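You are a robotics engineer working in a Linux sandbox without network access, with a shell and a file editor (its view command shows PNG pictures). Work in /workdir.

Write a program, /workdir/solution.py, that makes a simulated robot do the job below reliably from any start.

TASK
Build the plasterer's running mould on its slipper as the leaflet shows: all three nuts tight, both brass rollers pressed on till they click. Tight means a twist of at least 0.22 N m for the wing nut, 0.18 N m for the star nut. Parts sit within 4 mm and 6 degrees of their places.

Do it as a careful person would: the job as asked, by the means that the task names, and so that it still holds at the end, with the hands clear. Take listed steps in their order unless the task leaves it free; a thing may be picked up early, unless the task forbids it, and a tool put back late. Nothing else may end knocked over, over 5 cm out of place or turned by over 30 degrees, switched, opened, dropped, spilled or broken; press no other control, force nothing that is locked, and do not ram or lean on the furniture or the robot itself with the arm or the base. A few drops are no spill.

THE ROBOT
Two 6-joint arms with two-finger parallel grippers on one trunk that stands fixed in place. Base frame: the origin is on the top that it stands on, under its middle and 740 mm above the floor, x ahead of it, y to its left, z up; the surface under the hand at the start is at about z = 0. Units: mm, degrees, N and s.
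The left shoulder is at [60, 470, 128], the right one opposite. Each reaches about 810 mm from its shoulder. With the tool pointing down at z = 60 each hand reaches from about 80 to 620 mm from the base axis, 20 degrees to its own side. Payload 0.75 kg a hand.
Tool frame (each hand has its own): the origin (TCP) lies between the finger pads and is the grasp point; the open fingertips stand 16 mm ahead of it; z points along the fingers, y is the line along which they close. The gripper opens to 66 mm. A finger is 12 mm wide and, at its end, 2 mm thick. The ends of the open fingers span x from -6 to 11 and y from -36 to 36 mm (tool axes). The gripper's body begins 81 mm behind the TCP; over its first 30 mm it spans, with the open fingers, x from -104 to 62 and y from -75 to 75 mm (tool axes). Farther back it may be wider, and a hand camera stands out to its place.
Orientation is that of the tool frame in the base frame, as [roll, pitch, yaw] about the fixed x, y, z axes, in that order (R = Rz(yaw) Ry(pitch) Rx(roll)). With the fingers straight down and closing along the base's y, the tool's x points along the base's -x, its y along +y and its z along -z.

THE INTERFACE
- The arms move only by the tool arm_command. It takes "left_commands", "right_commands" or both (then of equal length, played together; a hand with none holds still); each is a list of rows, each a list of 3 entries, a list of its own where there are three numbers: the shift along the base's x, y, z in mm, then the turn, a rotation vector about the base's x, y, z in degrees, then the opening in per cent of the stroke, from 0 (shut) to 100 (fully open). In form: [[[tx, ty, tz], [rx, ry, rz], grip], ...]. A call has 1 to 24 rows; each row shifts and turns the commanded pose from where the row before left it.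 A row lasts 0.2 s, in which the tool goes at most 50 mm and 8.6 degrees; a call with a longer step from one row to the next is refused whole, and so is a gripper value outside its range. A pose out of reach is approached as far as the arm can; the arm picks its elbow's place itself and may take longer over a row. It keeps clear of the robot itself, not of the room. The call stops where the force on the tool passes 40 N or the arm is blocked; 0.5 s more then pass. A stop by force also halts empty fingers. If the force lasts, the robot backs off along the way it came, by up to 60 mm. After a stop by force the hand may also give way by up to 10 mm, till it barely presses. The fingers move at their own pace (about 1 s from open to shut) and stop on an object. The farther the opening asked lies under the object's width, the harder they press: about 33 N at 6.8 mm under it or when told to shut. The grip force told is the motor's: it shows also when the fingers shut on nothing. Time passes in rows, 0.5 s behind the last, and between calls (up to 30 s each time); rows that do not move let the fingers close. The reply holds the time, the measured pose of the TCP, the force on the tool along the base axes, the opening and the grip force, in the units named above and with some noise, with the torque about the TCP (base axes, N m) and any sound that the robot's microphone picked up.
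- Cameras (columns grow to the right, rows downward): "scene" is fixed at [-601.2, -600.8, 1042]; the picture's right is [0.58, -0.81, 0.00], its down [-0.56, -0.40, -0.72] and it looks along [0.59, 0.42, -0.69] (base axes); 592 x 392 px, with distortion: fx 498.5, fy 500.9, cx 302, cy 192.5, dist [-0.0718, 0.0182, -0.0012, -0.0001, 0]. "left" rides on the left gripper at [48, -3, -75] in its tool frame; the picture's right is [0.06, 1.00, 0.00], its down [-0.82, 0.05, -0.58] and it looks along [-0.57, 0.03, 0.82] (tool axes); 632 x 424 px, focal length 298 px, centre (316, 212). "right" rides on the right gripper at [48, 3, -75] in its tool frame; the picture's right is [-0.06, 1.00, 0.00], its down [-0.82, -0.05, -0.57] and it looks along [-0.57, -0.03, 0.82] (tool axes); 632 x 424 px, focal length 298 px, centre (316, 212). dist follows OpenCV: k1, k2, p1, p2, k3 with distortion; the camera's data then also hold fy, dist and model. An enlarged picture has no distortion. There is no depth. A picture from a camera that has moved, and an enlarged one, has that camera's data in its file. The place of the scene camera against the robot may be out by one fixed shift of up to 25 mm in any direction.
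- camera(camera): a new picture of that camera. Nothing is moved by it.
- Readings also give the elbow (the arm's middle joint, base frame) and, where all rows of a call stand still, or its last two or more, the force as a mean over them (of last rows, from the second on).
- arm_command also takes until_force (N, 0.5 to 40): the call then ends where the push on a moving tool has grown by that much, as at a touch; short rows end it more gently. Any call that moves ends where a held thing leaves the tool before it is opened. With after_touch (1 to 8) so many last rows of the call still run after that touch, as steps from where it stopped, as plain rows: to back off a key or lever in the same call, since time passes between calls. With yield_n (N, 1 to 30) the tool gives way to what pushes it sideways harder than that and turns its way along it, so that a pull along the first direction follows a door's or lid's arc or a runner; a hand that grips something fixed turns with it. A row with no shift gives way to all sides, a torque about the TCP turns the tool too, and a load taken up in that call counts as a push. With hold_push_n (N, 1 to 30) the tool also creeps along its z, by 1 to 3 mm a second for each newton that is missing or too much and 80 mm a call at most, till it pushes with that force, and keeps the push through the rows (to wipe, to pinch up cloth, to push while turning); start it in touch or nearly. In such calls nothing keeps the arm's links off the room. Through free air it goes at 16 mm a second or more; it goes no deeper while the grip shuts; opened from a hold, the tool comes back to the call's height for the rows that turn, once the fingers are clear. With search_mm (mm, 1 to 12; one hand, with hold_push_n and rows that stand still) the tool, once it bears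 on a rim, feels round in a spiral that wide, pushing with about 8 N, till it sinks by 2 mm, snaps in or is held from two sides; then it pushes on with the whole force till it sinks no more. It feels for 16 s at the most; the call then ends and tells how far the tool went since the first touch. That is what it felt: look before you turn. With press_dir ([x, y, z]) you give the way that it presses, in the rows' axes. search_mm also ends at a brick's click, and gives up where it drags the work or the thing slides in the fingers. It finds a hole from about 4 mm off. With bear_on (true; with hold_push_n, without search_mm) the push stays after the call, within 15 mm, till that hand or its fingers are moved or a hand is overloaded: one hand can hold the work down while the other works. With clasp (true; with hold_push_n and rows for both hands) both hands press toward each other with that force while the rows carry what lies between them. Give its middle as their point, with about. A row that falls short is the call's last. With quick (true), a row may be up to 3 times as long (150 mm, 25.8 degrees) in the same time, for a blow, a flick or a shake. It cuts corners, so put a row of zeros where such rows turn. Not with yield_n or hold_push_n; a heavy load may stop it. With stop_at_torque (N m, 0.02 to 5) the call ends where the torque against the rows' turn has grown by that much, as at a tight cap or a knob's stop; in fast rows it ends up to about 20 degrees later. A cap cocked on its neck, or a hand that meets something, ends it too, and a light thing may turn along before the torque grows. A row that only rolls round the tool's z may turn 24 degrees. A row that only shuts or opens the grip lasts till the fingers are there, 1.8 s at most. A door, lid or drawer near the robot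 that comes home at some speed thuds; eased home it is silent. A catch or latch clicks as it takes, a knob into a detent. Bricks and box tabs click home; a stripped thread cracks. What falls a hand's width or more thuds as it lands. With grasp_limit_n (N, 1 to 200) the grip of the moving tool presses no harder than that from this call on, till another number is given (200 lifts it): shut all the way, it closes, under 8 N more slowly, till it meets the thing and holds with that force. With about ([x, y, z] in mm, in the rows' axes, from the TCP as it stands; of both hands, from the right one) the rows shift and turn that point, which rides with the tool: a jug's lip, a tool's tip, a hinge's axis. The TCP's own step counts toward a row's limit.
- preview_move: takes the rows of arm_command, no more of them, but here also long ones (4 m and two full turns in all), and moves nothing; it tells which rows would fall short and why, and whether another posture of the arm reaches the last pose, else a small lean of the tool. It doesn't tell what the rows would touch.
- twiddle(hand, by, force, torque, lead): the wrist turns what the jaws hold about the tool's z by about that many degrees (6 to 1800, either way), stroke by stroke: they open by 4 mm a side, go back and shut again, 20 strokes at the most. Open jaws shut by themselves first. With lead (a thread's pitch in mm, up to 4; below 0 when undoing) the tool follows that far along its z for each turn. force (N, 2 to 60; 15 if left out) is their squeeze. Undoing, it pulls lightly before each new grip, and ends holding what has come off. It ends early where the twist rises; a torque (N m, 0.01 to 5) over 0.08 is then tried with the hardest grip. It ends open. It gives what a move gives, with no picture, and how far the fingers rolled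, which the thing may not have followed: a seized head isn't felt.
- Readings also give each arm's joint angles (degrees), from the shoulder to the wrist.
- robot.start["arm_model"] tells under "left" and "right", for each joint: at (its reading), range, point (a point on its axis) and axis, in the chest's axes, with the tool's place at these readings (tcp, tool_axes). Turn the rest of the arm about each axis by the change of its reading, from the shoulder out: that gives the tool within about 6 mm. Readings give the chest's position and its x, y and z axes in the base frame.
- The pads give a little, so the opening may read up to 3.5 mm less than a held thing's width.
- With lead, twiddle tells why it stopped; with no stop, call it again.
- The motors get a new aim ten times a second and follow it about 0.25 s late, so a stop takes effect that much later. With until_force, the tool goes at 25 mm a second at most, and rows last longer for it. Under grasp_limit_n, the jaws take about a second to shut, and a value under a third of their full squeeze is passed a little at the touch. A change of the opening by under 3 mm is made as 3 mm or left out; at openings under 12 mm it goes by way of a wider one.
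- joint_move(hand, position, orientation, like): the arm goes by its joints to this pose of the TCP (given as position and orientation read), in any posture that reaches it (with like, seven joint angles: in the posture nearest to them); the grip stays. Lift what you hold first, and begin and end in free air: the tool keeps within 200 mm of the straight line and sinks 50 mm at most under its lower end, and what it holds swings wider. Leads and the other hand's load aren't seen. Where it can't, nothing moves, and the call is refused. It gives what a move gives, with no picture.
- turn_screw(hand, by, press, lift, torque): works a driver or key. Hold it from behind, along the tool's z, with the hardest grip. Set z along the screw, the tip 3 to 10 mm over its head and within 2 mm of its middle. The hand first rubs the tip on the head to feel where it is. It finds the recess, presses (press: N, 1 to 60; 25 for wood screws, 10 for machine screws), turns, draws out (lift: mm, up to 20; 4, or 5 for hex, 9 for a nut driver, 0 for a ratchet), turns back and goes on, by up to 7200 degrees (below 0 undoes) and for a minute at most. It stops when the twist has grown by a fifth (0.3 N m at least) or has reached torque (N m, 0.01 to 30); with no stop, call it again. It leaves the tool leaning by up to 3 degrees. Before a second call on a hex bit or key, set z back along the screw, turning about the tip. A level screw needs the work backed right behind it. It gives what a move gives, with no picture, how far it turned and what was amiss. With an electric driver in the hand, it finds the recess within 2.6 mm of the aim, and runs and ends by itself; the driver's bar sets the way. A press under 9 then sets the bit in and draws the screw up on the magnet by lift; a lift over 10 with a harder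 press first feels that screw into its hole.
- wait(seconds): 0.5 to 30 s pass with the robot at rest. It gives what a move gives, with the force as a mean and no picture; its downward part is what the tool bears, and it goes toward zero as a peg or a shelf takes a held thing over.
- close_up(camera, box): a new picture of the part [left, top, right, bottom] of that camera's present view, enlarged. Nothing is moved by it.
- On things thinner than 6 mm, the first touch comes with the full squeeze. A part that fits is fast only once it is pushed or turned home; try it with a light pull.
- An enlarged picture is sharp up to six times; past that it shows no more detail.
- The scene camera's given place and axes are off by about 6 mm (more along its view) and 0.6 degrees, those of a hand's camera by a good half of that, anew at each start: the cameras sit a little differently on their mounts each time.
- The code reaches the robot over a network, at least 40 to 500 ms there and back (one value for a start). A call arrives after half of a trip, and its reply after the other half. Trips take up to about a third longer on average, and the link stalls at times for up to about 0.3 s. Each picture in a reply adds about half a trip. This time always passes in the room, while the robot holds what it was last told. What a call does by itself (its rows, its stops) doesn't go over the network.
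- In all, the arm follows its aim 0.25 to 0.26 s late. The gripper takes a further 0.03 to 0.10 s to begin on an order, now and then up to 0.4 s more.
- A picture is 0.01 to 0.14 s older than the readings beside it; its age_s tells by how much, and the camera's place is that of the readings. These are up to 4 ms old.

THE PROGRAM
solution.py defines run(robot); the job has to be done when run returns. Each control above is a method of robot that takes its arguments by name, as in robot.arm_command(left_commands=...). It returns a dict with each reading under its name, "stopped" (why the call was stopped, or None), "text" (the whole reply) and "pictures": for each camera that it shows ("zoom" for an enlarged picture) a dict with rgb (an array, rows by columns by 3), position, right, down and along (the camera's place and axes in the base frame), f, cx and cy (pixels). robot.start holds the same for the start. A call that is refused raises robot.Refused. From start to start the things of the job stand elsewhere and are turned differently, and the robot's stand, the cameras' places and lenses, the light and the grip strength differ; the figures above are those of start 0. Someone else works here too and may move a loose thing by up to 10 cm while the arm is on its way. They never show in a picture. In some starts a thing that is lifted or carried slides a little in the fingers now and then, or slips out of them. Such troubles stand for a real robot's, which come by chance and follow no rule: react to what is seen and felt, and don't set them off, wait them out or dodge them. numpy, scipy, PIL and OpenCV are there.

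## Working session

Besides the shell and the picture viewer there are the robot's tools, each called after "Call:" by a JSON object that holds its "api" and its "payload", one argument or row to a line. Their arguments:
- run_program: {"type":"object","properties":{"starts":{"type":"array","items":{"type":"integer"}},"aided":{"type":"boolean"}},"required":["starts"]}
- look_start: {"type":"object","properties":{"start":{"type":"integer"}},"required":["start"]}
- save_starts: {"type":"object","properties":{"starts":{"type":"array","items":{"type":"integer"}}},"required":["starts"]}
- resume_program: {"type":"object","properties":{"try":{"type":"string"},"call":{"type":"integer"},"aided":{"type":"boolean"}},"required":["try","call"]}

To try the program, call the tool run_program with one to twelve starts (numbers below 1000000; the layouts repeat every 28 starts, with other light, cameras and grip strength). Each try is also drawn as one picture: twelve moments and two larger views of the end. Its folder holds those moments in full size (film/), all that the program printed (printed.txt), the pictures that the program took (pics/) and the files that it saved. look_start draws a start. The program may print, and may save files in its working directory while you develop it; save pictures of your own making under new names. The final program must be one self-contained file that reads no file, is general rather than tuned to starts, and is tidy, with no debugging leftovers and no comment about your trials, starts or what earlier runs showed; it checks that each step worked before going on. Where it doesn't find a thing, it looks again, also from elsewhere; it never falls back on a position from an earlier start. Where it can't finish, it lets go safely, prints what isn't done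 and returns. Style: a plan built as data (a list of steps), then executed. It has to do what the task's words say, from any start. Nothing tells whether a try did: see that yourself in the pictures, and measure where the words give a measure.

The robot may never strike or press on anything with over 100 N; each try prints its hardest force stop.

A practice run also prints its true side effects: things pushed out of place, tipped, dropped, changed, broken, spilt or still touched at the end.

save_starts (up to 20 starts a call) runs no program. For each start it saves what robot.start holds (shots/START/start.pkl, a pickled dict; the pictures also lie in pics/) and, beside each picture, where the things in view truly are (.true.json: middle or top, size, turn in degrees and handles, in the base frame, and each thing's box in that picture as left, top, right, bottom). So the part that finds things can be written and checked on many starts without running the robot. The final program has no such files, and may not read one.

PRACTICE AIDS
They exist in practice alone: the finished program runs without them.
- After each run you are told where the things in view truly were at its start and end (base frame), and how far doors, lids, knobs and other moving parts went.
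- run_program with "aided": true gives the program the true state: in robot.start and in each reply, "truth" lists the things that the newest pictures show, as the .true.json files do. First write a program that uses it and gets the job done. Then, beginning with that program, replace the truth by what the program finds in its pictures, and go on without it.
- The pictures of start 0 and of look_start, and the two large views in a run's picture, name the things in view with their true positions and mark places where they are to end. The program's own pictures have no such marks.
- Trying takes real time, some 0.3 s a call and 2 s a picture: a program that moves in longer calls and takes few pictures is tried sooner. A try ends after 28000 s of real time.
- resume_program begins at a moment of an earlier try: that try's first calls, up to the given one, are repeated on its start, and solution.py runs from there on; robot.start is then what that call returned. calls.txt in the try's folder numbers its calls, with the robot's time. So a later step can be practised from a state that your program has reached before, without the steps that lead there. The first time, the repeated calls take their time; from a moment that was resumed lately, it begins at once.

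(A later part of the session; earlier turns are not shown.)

```bash
cd /workdir && wc -l src/*.py && cat mk.sh && cat src/g_hands.py
```

```text
   141 src/a_geom.py
   212 src/b_shapes.py
   224 src/c_sight.py
    96 src/d_belief.py
   223 src/e_arm.py
   250 src/f_cell.py
   360 src/f_scout.py
   476 src/g_hands.py
   391 src/j_job.py
  2373 total
#!/bin/bash
# mk.sh [extra files]: build solution.py from the parts
cd /workdir; cat src/*.py "$@" > solution.py; python3 -m py_compile solution.py && python3 -m pyflakes solution.py 2>/dev/null | head


# ---------------------------------------------------------------- grips

Grip = namedtuple("Grip", "cost pose held width play")
Move = namedtuple("Move", "cost grip opening")
# A part starts to go onto its pin or into its hole at the height of entry, with the point that is its mouth.
WayOn = namedtuple("WayOn", "entry mouth near_enough")
NUDGED = (3, 3, 0.3, 0.3, 0.3, 4)
FAIR, FLANGE = 10.0, 123.5


def slid(thing):
    """How far a thing may slide and turn in the fingers: mostly down, and about the line through the pads."""
    return (1.2, 0.7, 5, 6, 6, 6) if thing.name in SYMMETRY else (1.2, 0.7, 5, 1, 6, 1)


def pinch(point, heading, lean, roll=0.0):
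    """The tool's pose with the ends of its pads on both sides of a point."""
    axes = downward(heading, lean) @ turn(X * roll)
    return pose(point - axes @ PADS, axes)


def cornered(height, lean):
    """Where the pads have to be for the lowest corner of the fingertips to be at this height."""
    return Z * (height + 5 * np.sqrt(2) * np.cos(np.radians(abs(lean) - 45)))


def grips(point, width, headings, leans, cost=0.0, skews=(0,), rolls=(0,), stays=0.0, shy=0.0):
    """Grips at a point, or with the fingertips' corner at a height; the pads stay shy of it by so much.
    Closing turns the thing by their skew, and by their roll but for a share that stays."""
    def spot(heading, lean):
        back = turn(Z * heading) @ X * np.sign(lean) * shy
        return back + (cornered(point, lean) if np.isscalar(point) else point)

    return [Grip(cost + (lean / 35) ** 2 + abs(skew) / 20 + abs(roll) / 8, pinch(spot(heading, lean), heading + skew, lean, roll),
                 pinch(spot(heading, lean), heading, lean, stays * roll), width, np.array([0, 0, 0, abs(roll), 0, abs(skew)]) / 2)
            for lean in leans for heading in headings for skew in skews for roll in rolls]


ALL_ROUND, LEANS, STEEP, TILTS = range(0, 360, 10), range(-56, 57, 4), range(-56, 57, 8), (-22, -11, 11, 22)
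SLANTED, STRETCHED = np.outer((1, -1), range(28, 57, 4)).ravel(), np.outer((1, -1), np.arange(44, 63, 1.5)).ravel()
ACROSS = [90 + side + off for side in (0, 180) for off in range(-30, 31, 10)]
GRIPS = {kind: sorted(ways, key=first) for kind, ways in {
    "slipper": grips((41.7, 0, 17), 32.6, (90, 270), range(-12, 13, 6)),
    "stock": grips((14, 0, 106), 18, (0, 180), range(-28, 29, 7)),
    "template": grips((-42.5, -10.75, 137), 2.5, (0, 180), range(-28, 29, 7)),
    "brace": grips((0, 23, 54), 15.8, (90, 270), range(-42, 43, 7)),
    "washer": grips(0.4, 21.5, ALL_ROUND, LEANS) + grips(1.6, 21.5, ALL_ROUND, LEANS, 0.3)
    + grips((0, 0, 5.6), 21.5, ALL_ROUND, SLANTED, 0.5, rolls=range(-24, 25, 8), stays=0.8)
    + grips((0, 0, 5.6), 21.5, ALL_ROUND, SLANTED, 1.5, rolls=(-32, 32), stays=0.8),
    "wing nut": grips(2.0, 15, ACROSS, LEANS) + grips(3.0, 15, ACROSS, STEEP, rolls=TILTS) + grips((0, 0, 16), 41, (0, 180), LEANS, 0.5)
    + [grip for y in (-15.5, 15.5) for grip in grips((0, y, 17), 3.6, (90, 270), STEEP, 1.5, (-40, -20, 0, 20, 40), (-15, 0, 15))],
    "star nut": grips((0, 0, 22.5), 30, range(30, 360, 60), LEANS, 0, (-20, -10, 0, 10, 20))
    + grips((0, 0, 22.5), 31, ALL_ROUND, STEEP, 1.0, rolls=(0,) + TILTS) + grips(19.0, 31, ALL_ROUND, STRETCHED, 1.5)
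    + grips((0, 0, 24), 31, ALL_ROUND, (-28, -20, -14, -8, 8, 14, 20, 28), 4.0, rolls=(-30, -16, -10, -5, 5, 10, 16, 30), shy=6),
    "roller": grips(4.0, 24, ALL_ROUND, LEANS) + grips((0, 0, 12), 24, ALL_ROUND, STEEP, rolls=TILTS)
    + grips(10.0, 24, ALL_ROUND, STRETCHED, 1.0) + grips(12.0, 23, ALL_ROUND, STRETCHED, 8.0, shy=9),
}.items()}
FINE_SKINS = {kind: skin(SHAPES[kind], 2.5) for kind in SYMMETRY}


def righting(kind, *jaws):
    """Grips from all sides that fingers can get to, for jaws of (point, width, (heading, roll) ways to close, cost)."""
    def free(grip):
        points = at(grip.pose, np.vstack([finger_skin(min(grip.width + 7, OPEN)), HAND_SKIN]))
        return kind in SYMMETRY or gaps(points, [(SHAPES[kind], np.eye(4))], 1).min() > 0.5

    return list(filter(free, (
        Grip(cost, T, T, width, np.zeros(6)) for point, width, ways, cost in jaws for heading, roll in ways
        for lean in np.arange(-180, 180, 7.5) for T in [pose(point, downward(heading, lean, roll)) @ pose(-PADS)])))


ALONG_X, ALONG_Y, ALONG_Z = ((90, 0), (270, 0)), ((0, 0), (180, 0)), ((0, 90), (0, -90))
ANY_WAY = [(heading, 0) for heading in range(0, 360, 15)]
RIGHTING = {kind: righting(kind, *jaws) for kind, jaws in {
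    "stock": [((26.5, 0, 58), 57.5, ALONG_X, 0.3), ((26.5, 0, 62), 57, ALONG_X, 0), ((12, 0, 133), 6, ALONG_X, 3),
              ((-46, 0, 113), 22.2, ALONG_Z, 3), ((-46, 0, 8.6), 17.2, ALONG_Z, 3), ((0, 0, -9), 50, ALONG_X, 2)],
    "template": [((11, 2, 125), 30, ALONG_X, 0), ((-42.5, -10.75, 138), 25, ALONG_X, 0), ((11, 2, 124.75), 2.5, ALONG_Z, 1),
                 ((11.5, -10.75, 70), 29, ALONG_X, 2), ((-47, -10.75, 113), 26.5, ALONG_Z, 3)],
    "brace": [((0, 49.25, 22), 13.5, ALONG_Y, 0), ((0, 23, 54), 15.8, ALONG_X, 0), ((0, -35, 6), 28, ALONG_X, 2)]
    + [((x, y, 5.8), 11.6, ALONG_Z, 1.5) for x in (-5, 5) for y in (-45, -28)],
    "wing nut": [((x, 0, 16), 41, ALONG_Y, abs(x) / 4) for x in (-3.5, -2, 0, 2, 3.5)]
    + [((0, 0, 7), 15, [(heading, 0) for heading in ACROSS], 0)] + [((0, y, 17), 3.6, ALONG_X, 1.5) for y in (-15.5, 15.5)],
    "star nut": [((0, 0, 21), 31, ANY_WAY, 0)],
    "roller": [((0, 0, 9), 24, ANY_WAY, 0)],
}.items()}


def slant(axes):
    """How ill it suits the fingers to point and close along these axes (any number of sets) as they take or let go."""
    lean, roll = np.degrees(np.arccos(np.clip(-axes[..., 2, 2], -1, 1))), np.degrees(np.abs(axes[..., 2, 1]))
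    return np.where((lean < 63) & (roll < 25), (lean / 35) ** 2 + roll / 8, np.inf)


def fallen(kind, T):
    return kind in RIGHTING and tilt_of(T) > 20


def grips_between(kind, start, goals):
    """The grips by which to take a thing from a pose to one of some goals, the best first."""
    if not (fallen(kind, start) or fallen(kind, goals[0])):
        return GRIPS[kind]
    poses = np.array([grip.pose for grip in RIGHTING[kind]])
    costs = slant(start @ poses) + slant(np.array(goals)[:, None] @ poses).min(0)
    return sorted((grip._replace(cost=grip.cost + cost) for grip, cost in zip(RIGHTING[kind], costs) if cost < np.inf), key=first)


def laid(kind, spot, axes):
    """The pose in which a thing with these axes rests on a spot of the bench."""
    points = SKINS[kind] @ axes.T
    return pose(spot[:3, 3] - np.r_[(points.min(0) + points.max(0))[:2] / 2, points[:, 2].min()], axes)


def way_up(arm, T):
    """The shift for each mm of height by which a hand comes to a pose and leaves it. Near its own shoulder, it follows its lean."""
    axis, side = T[:3, 2] / T[2, 2], unit(T[:3, 1] * (1, 1, 0))
    return Z if arm.spare(arm.joints(T), OPEN) > 25 else axis - side * (axis @ side)


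def span(arm, kind, start, grip):
    """The opening at which the fingers just clear a thing in a pose as they come down to a grip."""
    if kind not in FINE_SKINS:
        return grip.width + 1
    T = start @ grip.pose
    points = at(start, FINE_SKINS[kind]) - np.multiply.outer((0, 6, 12), way_up(arm, T))[:, None]
    x, y, z = (at(inv(T), np.vstack(points)) - FINGERTIPS).T
    return 2 * (np.abs(y) + 0.1 * z)[(z < 1) & (np.abs(x) < 5.5 - 0.28 * z)].max(initial=grip.width / 2)


def overhang(T, opening, level):
    """How far a tool pose has to rise for the fingers, and by more the hand, to stay above a level."""
    return max(level + 0.3 - at(T, finger_skin(opening))[:, 2].min(), level + 5.5 - at(T, HAND_SKIN)[:, 2].min(), 0.0)


def remembered(method):
    """Has a method of an arm, a tool pose and further values keep its answers till the hands' memo is cleared."""
    def lookup(self, arm, T, *rest):
        key = (method, arm, np.round(T * 20).astype(int).tobytes(), rest)
        if key not in self.memo:
            self.memo[key] = method(self, arm, T, *rest)
        return self.memo[key]
    return lookup


# ---------------------------------------------------------------- taking and putting

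class Hands:
    """Taking things and putting them somewhere."""

    def __init__(self, cell):
        self.cell, self.failures, self.memo = cell, [], {}

    def footing(self, thing, T):
        """The level that the fingers have to stay above for a thing in this pose."""
        tray, level = self.cell.one("tray"), at(T, SKINS[thing.name])[:, 2].min()
        if thing.name == "template" and not fallen(thing.name, T):
            level += FLANGE
        if over(tray, T[:3, 3]):
            return tray.solids[0].high[2]
        return round(level + 1.2 * (level > 100), 1) if level > 4 else 0.0

    def obstacles(self, thing, level):
        """All but a thing itself that stands higher than a level."""
        if (thing, level) not in self.memo:
            bodies = [body.shape for body in self.cell.things if body.known and body is not thing] + [TRUNK]
            kept = [([solid for solid in solids if at(T, solid.corners)[:, 2].max() > level + 2], T) for solids, T in bodies]
            self.memo[thing, level] = [body for body in kept if body[0]]
        return self.memo[thing, level]

    @remembered
    def strain(self, arm, T):
        """How ill a tool pose suits an arm; infinite where it is out of reach. Poses like those that failed count as ill."""
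        q = arm.joints(T)
        if joint_room(q) < 0.4 or joint_room(arm.joints(moved(T, way_up(arm, T) * 30))) < 0.2:
            return np.inf
        failed = sum(3 * np.exp(-(norm(step_of(inv(F) @ T)) / 18) ** 2) for F in self.failures)
        return failed + 1.0 / joint_room(q) + 0.3 * (q[3] / 60) ** 2 + (max(50 - q[2], 0) / 30) ** 2 + 0.2 * (q[5] / 170) ** 2

    @remembered
    def crowding(self, arm, T, opening, thing, level):
        """How narrow it is for the hand to come down to a pose at a thing; infinite if it can't."""
        obstacles, above = self.obstacles(thing, level), at(T, HAND_SKIN)[:, 2].min() - level
        if overhang(T, opening, level) > 0.6 or arm.spare(arm.joints(T), opening) < -9:
            return np.inf
        if gaps(at(T, finger_skin(opening)), obstacles, 1).min() < 0.7:
            return np.inf
        path = [arm.joints(moved(T, shift)) for shift in np.outer((0, 6, 15, 30), way_up(arm, T))]
        fingers, rest, _ = self.cell.room(arm, path, obstacles, opening, within=16, floor=-16)
        return 3 / fingers + 12 / rest + (max(12 - above, 0) / 4) ** 2 if fingers > 0.7 and rest > 4 else np.inf

    @remembered
    def hindrance(self, arm, T, opening):
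        """How near the robot's own check comes to keeping the hand from a pose; infinite if it does."""
        if arm.spare(arm.joints(T), opening) > 25:
            return 0.0
        if abs(arm.opening - opening) > 5:
            arm.set_grip(opening)
        inwards = T[:3, 1] * np.sign(T[:3, 1] @ (arm.shoulder - T[:3, 3]))
        T = moved(T, inwards * (opening - arm.opening) / 2)
        for rise, margin, cost in ((0, 1, np.inf), (22, 3, np.inf), (0, 3, 6.0), (0, 5.5, 2.5), (0, 8, 0.8)):
            if not self.cell.reaches(arm, moved(T, way_up(arm, T) * rise), margin):
                return cost
        return 0.0

    @remembered
    def ending(self, arm, T, width, thing, level):
        """How ill it suits to let go of a thing at this tool pose, or as much higher as the fingers need."""
        cost = self.strain(arm, T)
        rise = overhang(T, width + 8, level) if cost < np.inf else np.inf
        if rise > (8 if level else 15) or arm.spare(arm.joints(T), width + 8) < 16:
            return np.inf
        return cost + rise / 4 + self.crowding(arm, moved(T, Z * rise), width + 8, thing, level)

    def best_move(self, arm, thing, start, goals, bound=np.inf):
        """The best way for an arm to take a thing from a pose to one of the goals at less than a cost, or None."""
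        here, there, best = self.footing(thing, start), self.footing(thing, goals[0]), None
        in_reach = all(norm(T[:3, 3] - arm.shoulder) < 800 for T in (start, goals[0]))
        for grip in grips_between(thing.name, start, goals) if in_reach else ():
            if grip.cost + 2.2 >= bound:
                break
            T, ways = start @ grip.pose, []
            cost = grip.cost + self.strain(arm, T)
            for slack in (4, 8, 13) if cost + 2.1 < bound else ():
                opening = min(span(arm, thing.name, start, grip) + slack, OPEN)
                crowding = self.crowding(arm, T, opening, thing, here)
                if crowding == np.inf:
                    break
                ways.append(Move(cost + 4 / slack + crowding, grip, opening))
            if ways and min(way.cost for way in ways) + 0.9 < bound:
                more = min(self.ending(arm, goal @ grip.held, grip.width, thing, there) for goal in goals)
                for way in ways:
                    hindrance = self.hindrance(arm, T, way.opening) if way.cost + more < bound else 0.0
                    if way.cost + more + hindrance < bound:
                        best = way._replace(cost=way.cost + more + hindrance)
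                        bound = best.cost
                    if hindrance > 0:
                        break
        return best

    def choose(self, arm, things, goals, limit=np.inf):
        """The best way within a limit of cost to take one of the things to one of the goals: (thing, move) or None."""
        best = None
        for thing in sorted(things, key=lambda thing: -thing.pose[0, 3]):
            move = self.best_move(arm, thing, thing.pose, goals, limit)
            if move:
                best, limit = (thing, move), move.cost
        return best

    def watch(self, arm, thing, *others):
        """Look at a thing, first in the whole view with all round it and then enlarged."""
        cell, self.memo = self.cell, {}
        slacks = {thing: slid(thing) if thing is arm.load else NUDGED}
        seen = cell.look(arm, [*others, thing], slacks=slacks)[thing]
        points = at(thing.pose, SKINS[thing.name])
        if cell.frame(arm, points) is not None:
            seen = cell.look(arm, [thing], points, slacks)[thing]
        return seen

    def confirm(self, arm, thing, *others):
        """Make sure that a thing is about where it should be, if need be from other sides."""
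        for attempt in range(3):
            if self.watch(arm, thing, *others):
                return
            here = unit(thing.pose[:3, 3] - arm.camera.pose[:3, 3])
            if attempt == 2 or not self.cell.go_and_see(arm, at(thing.pose, SKINS[thing.name][::20]), 170, liking=lambda ray: -ray @ here):
                raise Trouble("the %s isn't where it should be" % thing.name, thing)

    def approach(self, arm, thing, local, opening):
        """Bring the hand to 2 mm above a tool pose in a thing's frame, looking at the thing on the way."""
        cell, way = self.cell, way_up(arm, thing.pose @ local)
        hover = max(at(thing.pose, SKINS[thing.name])[:, 2].max() + 14 - at(thing.pose @ local, PADS)[2], 25)
        self.failures.append(thing.pose @ local)
        arm.set_grip(opening or 18)
        cell.travel(arm, moved(thing.pose @ local, way * hover))
        arm.pause()
        seen = self.watch(arm, thing, *cell.landmarks(thing))
        if not seen:
            raise Trouble("the %s isn't where it was" % thing.name, thing)
        if not opening:
            arm.set_grip(0)
        if self.crowding(arm, thing.pose @ local, max(opening - 4, 0), thing, self.footing(thing, thing.pose)) == np.inf:
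            raise Trouble("there is too little room at the %s" % thing.name)
        arm.settle(moved(thing.pose @ local, way * (hover - 4)), 1.5)
        arm.line(moved(thing.pose @ local, way * 4))
        cell.look(arm, [thing], at(thing.pose, SKINS[thing.name]))
        arm.settle(moved(thing.pose @ local, way * 2), 1.0, tries=3)

    def take(self, arm, thing, move):
        grip = move.grip
        self.cell.park(self.cell.other(arm))
        self.approach(arm, thing, grip.pose, move.opening)
        arm.line(thing.pose @ grip.pose, free=False)
        off = step_of(inv(arm.pose) @ thing.pose @ grip.pose)
        log('   off', off, arm.short)
        if abs(off[1]) > (move.opening - span(arm, thing.name, thing.pose, grip)) / 2 + 1 or norm(off[:3]) > (3.5 if thing.name == "washer" else 6):
            raise Trouble("the fingers don't get round the %s" % thing.name)
        thing.upset = thing.name != "slipper"
        arm.set_grip(0)
        if not max(grip.width - 4.5, 0.3 * grip.width) < arm.opening < grip.width + 4.5:
            raise Trouble("the fingers missed the %s" % thing.name, thing)
        self.failures.pop()
        held = arm.pose @ nudge(off * (1, 0, 1, 0, 1, 0)) @ inv(grip.held)
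        thing.put(arm, held, grip.play + (0.8, 0.4, 0.8, 1, 1.2, 2), arm.pose @ pose(PADS))
        thing.loosen((0, 0, 0, 0, 0, 6 * (thing.name in SYMMETRY)))
        arm.load, arm.clamp = thing, arm.opening

    @staticmethod
    def lift(arm, height, plumb=8.0):
        """Rise by a height, the first of it straight up."""
        start, way = arm.pose, way_up(arm, arm.pose)
        if way is not Z:
            arm.line(moved(start, Z * plumb))
        arm.line(moved(start, Z * plumb + way * (height - plumb)))

    def grab(self, arm, thing, move):
        """Take a thing, lift it clear, and see how it lies in the fingers."""
        self.take(arm, thing, move)
        self.lift(arm, *{"stock": (40, 25), "template": (25, 20)}.get(thing.name, [30]))
        seen = self.watch(arm, thing)
        log('in hand', thing.name, seen, arm.opening, step_of(inv(move.grip.held) @ inv(thing.local)))

    @staticmethod
    def tool_for(arm, T):
        """The tool's pose that brings its load to this pose."""
        return T @ inv(arm.load.local)

    def cramped(self, arm, goal):
        """Whether the hand can't bring its load to a goal, as that now lies in the fingers."""
        T, level = self.tool_for(arm, goal), self.footing(arm.load, goal)
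        rise = overhang(T, arm.clamp + 8, level)
        q = arm.joints(moved(T, Z * rise))
        fingers, rest, _ = self.cell.room(arm, [q], self.obstacles(arm.load, level), arm.clamp + 4, within=8, floor=-2)
        return rise > (11 if level else 19) or joint_room(q) < -0.2 or fingers < -0.5 or rest < 3

    def landing(self, arm, goals):
        """The goal that suits the load best as it lies in the hand."""
        def cost(goal):
            T = self.tool_for(arm, goal)
            return min(self.ending(arm, T, arm.clamp, arm.load, self.footing(arm.load, goal)), 50) + min(self.strain(arm, T), 50) / 100

        self.memo = {}
        for goal in sorted(goals, key=cost):
            if not self.cramped(arm, goal):
                return goal
        raise Trouble("there is no room to put the %s down" % arm.load.name)

    def let_go(self, arm, parent, T, spreads):
        """Open the fingers, note the load as resting in that pose, and rise clear of it."""
        thing, arm.load = arm.load, None
        arm.set_grip(min(arm.opening + 9, OPEN))
        thing.put(parent, T, spreads, pose(T[:3, 3]))
        rising = at(arm.pose, finger_skin(arm.opening)) + np.multiply.outer(range(0, 100, 6), Z)[:, None]
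        if thing.name not in SYMMETRY and gaps(np.vstack(rising), [thing.shape], 1).min() < -1.5:
            arm.line(arm.pose @ pose(-Z * 50))
        tips = at(arm.pose, finger_skin(arm.opening))[:, 2].min()
        self.lift(arm, max(at(T, SKINS[thing.name])[:, 2].max() + 16 - tips, 20))

    def lower(self, arm, goal, entry):
        """Let the load down in short, light steps; gives how far above the goal it stopped."""
        thing = arm.load
        for step in (4, 4, 6, 7, 7, 7, 7, 7):
            before = thing.pose[2, 3] - goal[2, 3]
            arm.line(self.tool_for(arm, moved(goal, Z * max(min(before, entry) - step, -1.5))), 6, free=False)
            height = thing.pose[2, 3] - goal[2, 3]
            log('   lower', step_of(inv(goal) @ thing.pose))
            if height < 0.7 or before - height < 1.0:
                break
        return height

    def sighting(self, arm, T, target):
        """A tool pose near this one from which the hand's camera sees some points past its load."""
        cell, thing = self.cell, arm.load
        obstacles, load = cell.around(arm, thing), at(thing.local, SKINS[thing.name])
        rated = []
        for heading in range(0, 360, 30):
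            for far in (0, 12, 24):
                near = moved(T, turn(Z * heading) @ X * far)
                eye, q = at(near, arm.camera.local[:3, 3]), arm.joints(near)
                depth = cast(obstacles + [(arm.fingers.solids, near), (thing.solids, near @ thing.local)], eye, unit(target - eye))[0]
                hidden = (depth < np.linalg.norm(target - eye, axis=1) - 6).mean()
                if joint_room(q) > 0.5:
                    rated.append((hidden + far / 100, len(rated), near, q))
        for _, _, near, q in sorted(rated):
            if cell.room(arm, [q], obstacles, load=load).min() > 7:
                return near
        return T

    def put(self, arm, parent, goals, way_on=WayOn(0.0, (0, 0, 0), 3.5)):
        """Bring the load to one of the goals, on a thing or on the bench, and let go of it there; gives its pose on that."""
        cell, thing, (entry, mouth, near_enough) = self.cell, arm.load, way_on
        local = self.landing(arm, goals) if parent is None else inv(parent.pose) @ self.landing(arm, goals)

        def goal(height=0.0):
            return moved(local if parent is None else parent.pose @ local, Z * height)

        def ring():
            return at(goal(entry), np.array(mouth) + [(x, y, 0) for x in (-7, 0, 7) for y in (-7, 0, 7)])

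        def look(things, enlarged=True):
            points = np.vstack([at(thing.pose, SKINS[thing.name]), ring()]) if enlarged else None
            seen, self.memo = cell.look(arm, things, points, {thing: slid(thing), parent: NUDGED}), {}
            if self.cramped(arm, goal()):
                raise Trouble("the %s lies badly in the fingers" % thing.name)
            return seen

        near = [body for body in cell.things if parent is not None and (
            body is parent or body.parent is parent and norm(body.pose[:3, 3] - goal()[:3, 3]) < 150)]
        rise = overhang(self.tool_for(arm, goal()), arm.clamp + 8, self.footing(thing, goal()))
        entry = max(entry, rise)
        cell.travel(arm, self.sighting(arm, self.tool_for(arm, goal(entry + 15)), ring()))
        arm.pause()
        seen = [look(near + [thing], enlarged) for enlarged in (False, True)]
        if near and not any(result[body] for result in seen for body in near):
            raise Trouble("the %s isn't where it was" % parent.name, parent)
        arm.line(self.tool_for(arm, goal(entry + 7)))
        for deeper in (0, 0, 1.7, -1.7, 3.4, -3.4):
            look([thing] + near)
            aside = deeper * unit((thing.pose - arm.camera.pose)[:3, 3] * (1, 1, 0))
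            arm.settle(self.tool_for(arm, moved(goal(entry + 3), aside)), 0.6 if entry > rise else 1.0, at(thing.local, mouth))
            log('   aligned', deeper, step_of(inv(goal()) @ thing.pose))
            if self.lower(arm, moved(goal(rise), aside), entry - rise) < near_enough:
                self.let_go(arm, parent, goal(), (0.4, 0.4, 1.5, 0.5, 0.5, 1.5) if entry > rise else (1, 1, 0.1, 0.1, 0.1, 2))
                return local
            arm.line(self.tool_for(arm, goal(entry + 5)))
            thing.loosen(np.multiply(slid(thing), 0.3), arm.pivot())
        raise Trouble("the %s doesn't go on" % thing.name)

    @staticmethod
    def creep(arm, T):
        """Go to a pose in short steps that sink little, so as to press only lightly on what the fingers rest on."""
        sink = 2.5
        for left in range(int(norm((T - arm.pose)[:3, 3]) / 3.5) + 1, 0, -1):
            step = blend(arm.pose, T, 1 / left)
            reply = arm.line(moved(step, Z * max(arm.pose[2, 3] - sink - step[2, 3], 0)), 5, free=False)
            sink = np.interp(reply[arm.side + "_force"][2], (4, 12), (2.5, -1))

    def drag(self, arm, washer, goals):
        """Draw a washer that can't be pinched into the open, with a corner of the shut fingertips in its hole."""
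        level, hole = self.footing(washer, washer.pose), at(washer.pose, Z * 5)
        obstacles = self.obstacles(washer, level)
        start = np.r_[hole[:2], level + 2.5]
        if hole[2] > level + 13:
            return False

        def gap(a, b):
            return gaps(np.linspace(a, b, 15), obstacles, 40).min()

        rays = [turn(Z * heading) @ X for heading in range(0, 360, 15)]
        turns = [start + ray * far for ray in rays for far in (7, 14, 24) if gap(start, start + ray * far) > min(gap(start, start), 11.5) - 0.3]
        ways = [(via, via + ray * far) for via in turns if gap(via, via) > 12 for ray in rays[::2] for far in (10, 25, 40)]
        ways = [(via, end) for via, end in ways if gap(via, end) > 12
                and all(self.footing(washer, pose(end * (1, 1, 0) + 11 * ray)) == level for ray in rays[::6])]
        ways.sort(key=lambda way: (norm(way[0] - start) + norm(way[1] - way[0])) / 6 - min(gap(way[1], way[1]), 32) - way[1][0] / 8)
        tried = []
        for via, end in ways:
            if len(tried) < 8 and all(norm(end - other) > 10 for other in tried):
                tried.append(end)
                move = self.best_move(arm, washer, pose(end - Z * 2.5), goals, FAIR)
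                points = [hole - Z * 3, start + unit(via - start) * 6 - Z * 0.5, via - Z * 0.5, end - Z * 0.5]
                rated = [(sum(self.strain(arm, T) + self.crowding(arm, T, 0, washer, level) for T in path) + 4 * grip.cost, k, path)
                         for k, grip in enumerate(grips(0, 0, ALL_ROUND, (-52, -45, -38, 38, 45, 52)) * bool(move))
                         for path in [[pose(point) @ grip.pose for point in points]]]
                for cost, _, path in sorted(rated)[:12]:
                    if cost < np.inf and all(self.hindrance(arm, T, 0) < np.inf for T in path):
                        log('drag', start, via, end, cost, move.cost)
                        self.cell.park(self.cell.other(arm))
                        self.approach(arm, washer, inv(washer.pose) @ moved(path[0], Z * 2), 0)
                        shift = at(washer.pose, Z * 5) - hole
                        for T in path:
                            self.creep(arm, moved(T, shift * (1, 1, 0)))
                        self.lift(arm, 30)
                        washer.put(None, pose(end - Z * 2.5 + shift * (1, 1, 0)), (2, 2, 0.1, 0.1, 0.1, 2))
                        self.confirm(arm, washer, *self.cell.landmarks(washer))
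                        return True
        return False
```

```bash
cd /workdir && cat src/j_job.py
```

```text
# ---------------------------------------------------------------- the job

Thread = namedtuple("Thread", "bottom pitch height ahead opening torque")
STOCK_TOP, ROLLER_HOME, HOLD = 146.5, 24.3, 12.0
THREADS = {"wing nut": Thread(bottom=39.0, pitch=1.25, height=20.5, ahead=66, opening=52, torque=0.5),
           "star nut": Thread(bottom=148.0, pitch=1.25, height=33.0, ahead=90, opening=46, torque=0.4)}
WAYS_ON = {"stock": WayOn(18.0, (0, 0, -18), 4.0), "brace": WayOn(31.0, (0, -41, 0), 4.0), "washer": WayOn(19.0, (0, 0, 0), 10.0),
           "wing nut": WayOn(6.5, (0, 0, 0), 3.5), "template": WayOn(16.5, (12, 0, FLANGE), 5.0),
           "star nut": WayOn(7.0, (0, 0, 0), 4.0), "roller": WayOn(8.5, (0, 0, 0), 5.0)}


def seat_of(kind, sign):
    """Where a part goes on the slipper, on its left (+1) or right (-1); for a nut, where its thread takes."""
    return flat(*{"stock": (0, 0, 22), "brace": (42, 65.8 * sign, 22, 90 + 90 * sign), "washer": (42, 107 * sign, 34),
                  "wing nut": (42, 107 * sign, 46.5), "template": (0, 0, 22), "star nut": (12, 0, 155),
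                  "roller": (-50, 115 * sign, 26)}[kind])


class Job(Hands):
    """The steps that the plan is made of."""

    def __init__(self, cell):
        super().__init__(cell)
        self.scout, self.slipper, self.fitted = Scout(cell), cell.one("slipper"), {}

    def loose(self, kind):
        """The parts of a kind that aren't fitted yet."""
        self.scout.find([kind])
        things = [thing for thing in self.cell.all(kind) if thing.known and thing not in self.fitted.values()]
        if not things:
            raise Trouble("the %s can't be found" % kind)
        return things

    def goals(self, kind, arm):
        seat = self.slipper.pose @ seat_of(kind, arm.sign)
        return [seat @ flat(0, 0, 0, a) for a in ALL_ROUND] if kind in SYMMETRY else [seat]

    def free_spots(self, thing, arm):
        """Spots of the bench in this arm's reach with room for a thing, the handiest first."""
        others = [body.shape for body in self.cell.things if body.known and body is not thing]
        bench = np.array([(x, y * arm.sign, 0.0) for x in range(200, 381, 30) for y in range(200, 381, 30)])
        bench = bench[gaps(bench, others, 100) > min(40 + np.ptp(SKINS[thing.name], axis=0).max() / 2, 95)]
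        return [pose(spot) for spot in sorted(bench, key=lambda spot: np.hypot(spot[0] - 280, abs(spot[1]) - 260))]

    def rests(self, thing, arm):
        """Where to put a thing down for this arm: in its holder, on the work, which both arms reach, or on the bench; (parent, pose)."""
        if thing.name in HOLDERS:
            holder = self.cell.one(HOLDERS[thing.name][0])
            return [(holder, holder.pose)]
        spots = [(self.slipper, self.slipper.pose @ flat(-10, 76 * arm.sign, 22))]
        if thing.name in SYMMETRY and ("stock", 1) in self.fitted:
            spots = [(self.slipper, self.slipper.pose @ flat(42, 0, STOCK_TOP))]
        spots = [spot for spot in spots if not any(norm((body.pose - spot[1])[:3, 3]) < 20 for body in self.cell.things)]
        return spots + [(None, spot) for spot in self.free_spots(thing, arm)[:2]]

    def store(self, arm, parent, poses):
        """Put the load down in one of some poses where it can wait."""
        kind = arm.load.name
        self.put(arm, parent, poses, *[WAYS_ON[kind]] * (kind in HOLDERS and parent is not None))

    def move_to(self, porters, things, parent, poses, limit):
        """Have one of some arms put one of the things down in one of the poses; gives that thing."""
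        for porter in porters:
            chosen = self.choose(porter, things, poses, limit)
            if chosen:
                log('shift', porter.side, chosen[0].name, poses[0][:3, 3], 'cost', chosen[1].cost, step_of(chosen[1].grip.pose), chosen[1].opening)
                self.grab(porter, *chosen)
                self.store(porter, parent, poses)
                self.confirm(porter, chosen[0], *self.cell.landmarks(chosen[0]))
                return chosen[0]
        return None

    def pass_on(self, arm, things, goals, limit):
        """Have either arm put one of the things where this arm can bring it to one of the goals from."""
        period = SYMMETRY.get(things[0].name, 360)
        for parent, spot in self.rests(things[0], arm):
            rated = {heading: self.best_move(arm, things[0], spot @ flat(0, 0, 0, heading), goals, FAIR)
                     for heading in range(0, period, {"brace": 180, "stock": 360, "template": 360}.get(things[0].name, 30))}
            rated = {heading: move.cost for heading, move in rated.items() if move}
            poses = [spot @ flat(0, 0, 0, a) for heading, cost in rated.items() if cost < min(rated.values()) + 0.6
                     for a in range(heading, 360, period)]
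            if poses and self.move_to((arm, self.cell.other(arm)), things, parent, poses, limit):
                return True
        return False

    def open_up(self, things, limit):
        """Bring one of some things that are hard to get at into the open: upright, or else so that it can be stood up."""
        for thing, arm in product(things, self.cell.arms):
            for spot in self.free_spots(thing, arm)[:2] if thing.pose[1, 3] * arm.sign > -150 else ():
                poses = [laid(thing.name, spot, turn(Z * a)) for a in ALL_ROUND]
                if thing.name in HOLDERS:
                    poses = [T for _, T in self.rests(thing, arm)]
                elif self.move_to([arm], [thing], None, poses, limit) or thing.name == "washer" and self.drag(arm, thing, poses):
                    return True
                lying = self.lying(arm, thing, spot, poses) if fallen(thing.name, thing.pose) else None
                if lying and self.move_to([arm], [thing], None, lying, limit):
                    return True
        return False

    def lying(self, arm, thing, spot, goals):
        """Poses for a fallen thing to lie in on a spot, from which an arm can bring it to one of some goals."""
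        kind = thing.name
        lie = max((lie for lie in LIES[kind] if abs(lie[2, 2]) < 0.2), key=lambda lie: lie[2] @ thing.pose[2, :3])
        moves = {a: self.best_move(arm, thing, laid(kind, spot, turn(Z * a) @ lie), goals, 1.5 * FAIR) for a in range(0, 360, 30)}
        least = min((move.cost for move in moves.values() if move), default=0)
        return [laid(kind, spot, turn(Z * a) @ lie @ turn(Z * spin)) for a, move in moves.items() if move and move.cost < least + 2
                for spin in range(0, 360, 30 if kind in ("roller", "star nut") else 360)]

    def neighbours(self, things):
        """The other loose parts that lie close to some things."""
        return [body for body in self.cell.things if body.name in LOOSE and body.known and body.parent is None
                and body not in things and any(gaps(thing.pose[None, :3, 3], [body.shape], 70) < 70 for thing in things)]

    def within_reach(self, kind, arm):
        """Shift parts of a kind about till this arm can bring one to its place; gives it and the move."""
        for _ in range(7):
            things, goals, self.memo = self.loose(kind), self.goals(kind, arm), {}
            for limit in (FAIR, np.inf):
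                chosen = self.choose(arm, things, goals, limit)
                if chosen:
                    return chosen
                if (self.pass_on(arm, things, goals, limit) or self.open_up(things, limit)
                        or self.open_up(self.neighbours(things), limit)):
                    break
            else:
                break
        raise Trouble("the %s hand can't get at the %s" % (arm.side, kind))

    def touch(self, arm, spot, force):
        """Bear down with the shut fingertips at a tool pose in the slipper's frame."""
        cell, slipper = self.cell, self.slipper
        arm.set_grip(0)
        cell.travel(arm, moved(slipper.pose @ spot, Z * 22))
        arm.pause()
        if self.watch(arm, slipper) is False:
            raise Trouble("the slipper isn't where it was", slipper)
        arm.settle(moved(slipper.pose @ spot, Z * 4), 1.0, FINGERTIPS)
        arm.line(moved(slipper.pose @ spot, -Z * 1.5), free=False)
        return arm.bear(-Z * force)

    def window(self, arm, nut, T, opening):
        """The longest run of readings through which the last joint turns the open hand clear of everything."""
        q, obstacles = arm.joints(T), self.cell.around(arm, nut)
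        rooms = {roll: self.cell.room(arm, [np.r_[q[:5], roll]], obstacles, opening, within=10) for roll in range(-168, 169, 3)}
        for margin in (6, 5, 4, 3):
            runs = groupby(rooms, key=lambda roll: (rooms[roll][:2] > (1, margin)).all())
            run = max((list(rolls) for clear, rolls in runs if clear), key=len, default=[0])
            if run[-1] - run[0] > SYMMETRY[nut.name] + 4:
                return run[0], run[-1]
        raise Trouble("there is no room to turn the %s" % nut.name)

    # ---- the steps

    def survey(self, kind, arm):
        self.scout.survey()

    def centre(self, kind, arm):
        """Draw the slipper to where each arm reaches its own half and both reach the middle."""
        cell, slipper = self.cell, self.slipper
        others = [body.shape for body in cell.things if body.known and body is not slipper] + [TRUNK]
        rated = []
        for x in range(196, 217, 4):
            for y in range(-20, 17, 4):
                for heading in (-6, -3, 0, 3, 6):
                    goal = flat(x, y, 0, heading)
                    points = np.vstack([at(blend(slipper.pose, goal, share), SKINS[kind][::3]) for share in (0.5, 1)])
                    cost = ((x - 208) / 8) ** 2 + ((y + 3) / 10) ** 2 + (heading / 4) ** 2
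                    rated.append((cost + (16 - gaps(points, others, 16).min()) ** 2 / 12, len(rated), goal))
        goal = min(rated)[2]
        log('centre', step_of(goal), min(rated)[0])
        off = step_of(inv(goal) @ slipper.pose)
        if norm(off[:2]) < 6 and abs(off[5]) < 3:
            return
        for hand in (arm, cell.other(arm)):
            chosen = self.choose(hand, [slipper], [goal])
            if chosen:
                break
        else:
            raise Trouble("neither hand can get at the slipper")
        self.take(hand, *chosen)
        for lead in (0, 0.7):
            short = (goal - slipper.pose)[:3, 3].clip(-12, 12) * (1, 1, 0)
            hand.line(self.tool_for(hand, moved(goal, lead * short)), pace=8, free=False)
            hand.pause()
            slipper.loosen((1, 1, 0.3, 0.3, 0.3, 4))
            cell.look(hand, [slipper])
        self.let_go(hand, None, flat(*slipper.pose[:2, 3], 0, heading_of(slipper.pose)), (2, 2, 0.1, 0.05, 0.05, 2))
        self.lift(hand, 40)
        self.confirm(hand, slipper)
        log('slipper', step_of(slipper.pose))
        if norm(step_of(inv(goal) @ slipper.pose)[[0, 1, 5]] / (8, 10, 5)) > 1:
            raise Trouble("the slipper isn't in the middle")

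    def hand_over(self, kind, arm):
        """Put a part where this arm can take it, unless one is there already."""
        self.within_reach(kind, arm)

    def fit(self, kind, arm):
        """Put a part in its place on this arm's side."""
        slipper = self.slipper
        if arm.load is None:
            thing, move = self.within_reach(kind, arm)
            log('move', kind, 'cost', move.cost, step_of(move.grip.pose), move.opening)
            self.grab(arm, thing, move)
        thing = arm.load
        local = self.put(arm, slipper, self.goals(kind, arm), WAYS_ON[kind])
        slipper.loosen((0.5, 0.5, 0, 0, 0, 0.3))
        self.confirm(arm, thing, slipper)
        off = step_of(inv(local) @ thing.local)
        log('seated', kind, off)
        if norm(off[:2]) > 3.2 or abs(off[2]) > (4.5 if kind in SYMMETRY else 3) or norm(off[3:5]) > 5:
            raise Trouble("the %s doesn't sit right" % kind)
        play = flat(*off[:2] * (kind == "washer"), 0, off[5] * (kind in THREADS))
        thing.put(slipper, slipper.pose @ local @ play, (0.3, 0.3, 0.3, 0.2, 0.2, 0.5))
        self.fitted[kind, arm.sign] = thing

    def tighten(self, kind, arm):
        """Screw a nut down stroke by stroke and draw it tight, while the other hand holds the slipper."""
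        cell, slipper, helper = self.cell, self.slipper, self.cell.other(arm)
        nut, thread = self.fitted[kind, arm.sign], THREADS[kind]
        self.touch(helper, flat(-12, 105 * helper.sign, 22) @ pinch(cornered(0, 25), 90 * helper.sign, 25), HOLD)

        def grip(height):
            return slipper.pose @ pose(np.r_[nut.local[:2, 3], height + thread.height], downward(heading_of(nut.local) + thread.ahead))

        def start():
            T = grip(nut.local[2, 3])
            roll = arm.joints(T)[5]
            return T @ flat(0, 0, 0, least + (roll - least) % SYMMETRY[kind] - roll)

        least, most = self.window(arm, nut, grip(thread.bottom), thread.opening)
        log('window', least, most)
        arm.set_grip(thread.opening)
        cell.travel(arm, moved(start(), Z * 25))
        arm.pause()
        self.watch(arm, nut, slipper)
        arm.settle(moved(start(), Z * 15), 1.0)
        snug, twist = False, 0.0
        for stroke in range(30):
            arm.settle(start(), 1.2, tries=3)
            arm.bear(0 * Z)
            arm.set_grip(0)
            before = arm.q[5]
            log('stroke', stroke, 'grip', arm.opening, 'q6 %.0f' % before, 'nut', nut.local[:3, 3], 'S', step_of(slipper.pose)[[0, 1, 5]])
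            if not snug and arm.roll(most - arm.q[5], 12, stop_at_torque=0.12)["stopped"]:
                snug = True
                helper.bear(-Z * HOLD)
            if snug:
                arm.bear(-4 * Z)
            while snug and twist < thread.torque and arm.q[5] < most:
                arm.roll(4)
                twist = arm.pause(2)[arm.side + "_torque"][2]
                log('   q6 %.0f twist %.2f' % (arm.q[5], twist), arm.opening)
            turned = arm.q[5] - before
            nut.local = moved(nut.local @ flat(0, 0, 0, -turned), -Z * thread.pitch * turned / 360)
            nut.loosen((0, 0, 0.2, 0, 0, 5 + 10 * snug))
            slipper.loosen((0.7, 0.7, 0, 0, 0, 0.3))
            arm.bear(0 * Z)
            arm.set_grip(thread.opening)
            if twist >= thread.torque:
                break
            arm.roll(arm.joints(start())[5] - arm.q[5])
            cell.look(arm, [slipper, nut], at(nut.pose, SKINS[kind]), {slipper: NUDGED, nut: (0, 0, 1, 0, 0, 25)})
            snug = snug and twist > 0.1
            if abs(arm.joints(start())[5] - arm.q[5]) > 20:
                arm.roll(arm.joints(start())[5] - arm.q[5])
        self.lift(arm, 35)
        self.lift(helper, 35)
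        nut.loosen((0, 0, 1, 0, 0, 0))
        self.watch(arm, nut, slipper)
        log('tight', kind, twist, nut.local[:3, 3])
        if twist < thread.torque or nut.local[2, 3] > thread.bottom + 2.5:
            raise Trouble("the %s isn't tight" % kind)

    def press(self, kind, arm):
        """Press a roller home on its pin with the fingertips."""
        roller, slipper = self.fitted[kind, arm.sign], self.slipper
        top = flat(*roller.local[:2, 3], roller.local[2, 3] + 18)
        rated = [(grip.cost + self.strain(arm, T) + self.crowding(arm, T, 0, roller, 22), k, top @ grip.pose)
                 for k, grip in enumerate(grips(0, 0, range(0, 360, 30), (-10, -5, 0, 5, 10)))
                 for T in [slipper.pose @ top @ grip.pose]]
        log('press', min(rated)[:2])
        heard = self.touch(arm, min(rated)[2], 4)["text"]
        for force in (8, 12, 16, 20, 25, 30):
            if "snap" not in heard and "click" not in heard:
                heard = arm.bear(-Z * force)["text"] + arm.pause(2)["text"]
                log('  force', force, at(inv(slipper.pose) @ arm.pose, FINGERTIPS), "snap" in heard)
        self.lift(arm, 30)
        roller.loosen((0, 0, 3, 0, 0, 0))
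        self.confirm(arm, roller, slipper)
        log('pressed', step_of(roller.local))
        if "snap" not in heard and "click" not in heard and roller.local[2, 3] > ROLLER_HOME:
            raise Trouble("the roller doesn't click home")

    def clear(self, kind, arm):
        """Take both hands away from the work."""
        for hand in (arm, self.cell.other(arm)):
            self.cell.park(hand)

    # ---- when a step fails

    def recover(self, lost, keep):
        """Ease off, rise clear and look for what was lost. A load is put down unless it is to be kept."""
        for thing in lost:
            self.scout.lose(thing)
        for arm in self.cell.arms:
            if arm.pose[2, 3] < 230:
                arm.bear(0 * Z)
                if arm.load is self.slipper:
                    self.let_go(arm, None, self.slipper.pose, NUDGED)
                if arm.load is None and arm.grip == 0 and arm.opening > 1:
                    arm.set_grip(min(arm.opening + 9, OPEN))
                self.lift(arm, max(110 - arm.pose[2, 3], 35))
        self.scout.find({thing.name for thing in lost})
        for arm in self.cell.arms:
            if arm.load is not None and not keep(arm):
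                self.set_down(arm)

    def set_down(self, arm):
        """Put the load back in its holder, or else on the bench, as upright as the hand can bring it."""
        thing, hanging = arm.load, downward(0) @ arm.load.local[:3, :3]
        righted = unit(np.cross(hanging[:, 2], Z)) * tilt_of(hanging)
        places = [(holder, [T]) for holder, T in self.rests(thing, arm) if thing.name in HOLDERS]
        places += [(None, [laid(thing.name, spot, turn(Z * a) @ turn(share * righted) @ hanging)
                           for spot in self.free_spots(thing, arm)[:4] for a in ALL_ROUND[::2]]) for share in (1, 0.7, 0.4, 0)]
        for place in places:
            try:
                self.store(arm, *place)
                break
            except Trouble:
                if arm.load is None or place is places[-1]:
                    raise
        self.scout.lose(thing)

    def attempt(self, action, kind, side):
        """Do a step of the plan, trying again after a trouble; tells whether it got done."""
        arm, lost = getattr(self.cell, side), None
        for tries in range(10):
            self.memo = {}
            try:
                if lost is not None:
                    self.recover(lost, lambda hand: action == "fit" and hand is arm and tries % 2)
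                if action != "survey":
                    self.loose("slipper")
                getattr(self, action)(kind, arm)
                return True
            except (Trouble, self.cell.robot.Refused) as trouble:
                print("%s %s (%s): %s" % (action, kind, side, trouble))
                log('TROUBLE', trouble)
                lost = getattr(trouble, "lost", ())
        for last in (lambda: self.recover(lost, lambda hand: False), lambda: self.clear(kind, arm)):
            try:
                last()
            except (Trouble, self.cell.robot.Refused) as trouble:
                print("while stopping:", trouble)
        return False


PLAN = [
    ("survey", "things", "left"),
    ("centre", "slipper", "left"),
    ("hand_over", "brace", "left"),
    ("fit", "stock", "left"),
    ("fit", "brace", "right"),
    ("fit", "brace", "left"),
    ("fit", "washer", "right"),
    ("fit", "washer", "left"),
    ("fit", "wing nut", "right"),
    ("tighten", "wing nut", "right"),
    ("fit", "wing nut", "left"),
    ("tighten", "wing nut", "left"),
    ("fit", "template", "left"),
    ("fit", "star nut", "left"),
    ("tighten", "star nut", "left"),
    ("fit", "roller", "left"),
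    ("press", "roller", "left"),
    ("fit", "roller", "right"),
    ("press", "roller", "right"),
    ("clear", "hands", "right"),
]


def run(robot):
    job = Job(Cell(robot))
    for done, step in enumerate(PLAN):
        if not job.attempt(*step):
            print("Not done:", "; ".join("%s %s (%s)" % left for left in PLAN[done:]))
            return
    print("The running mould is built.")
```

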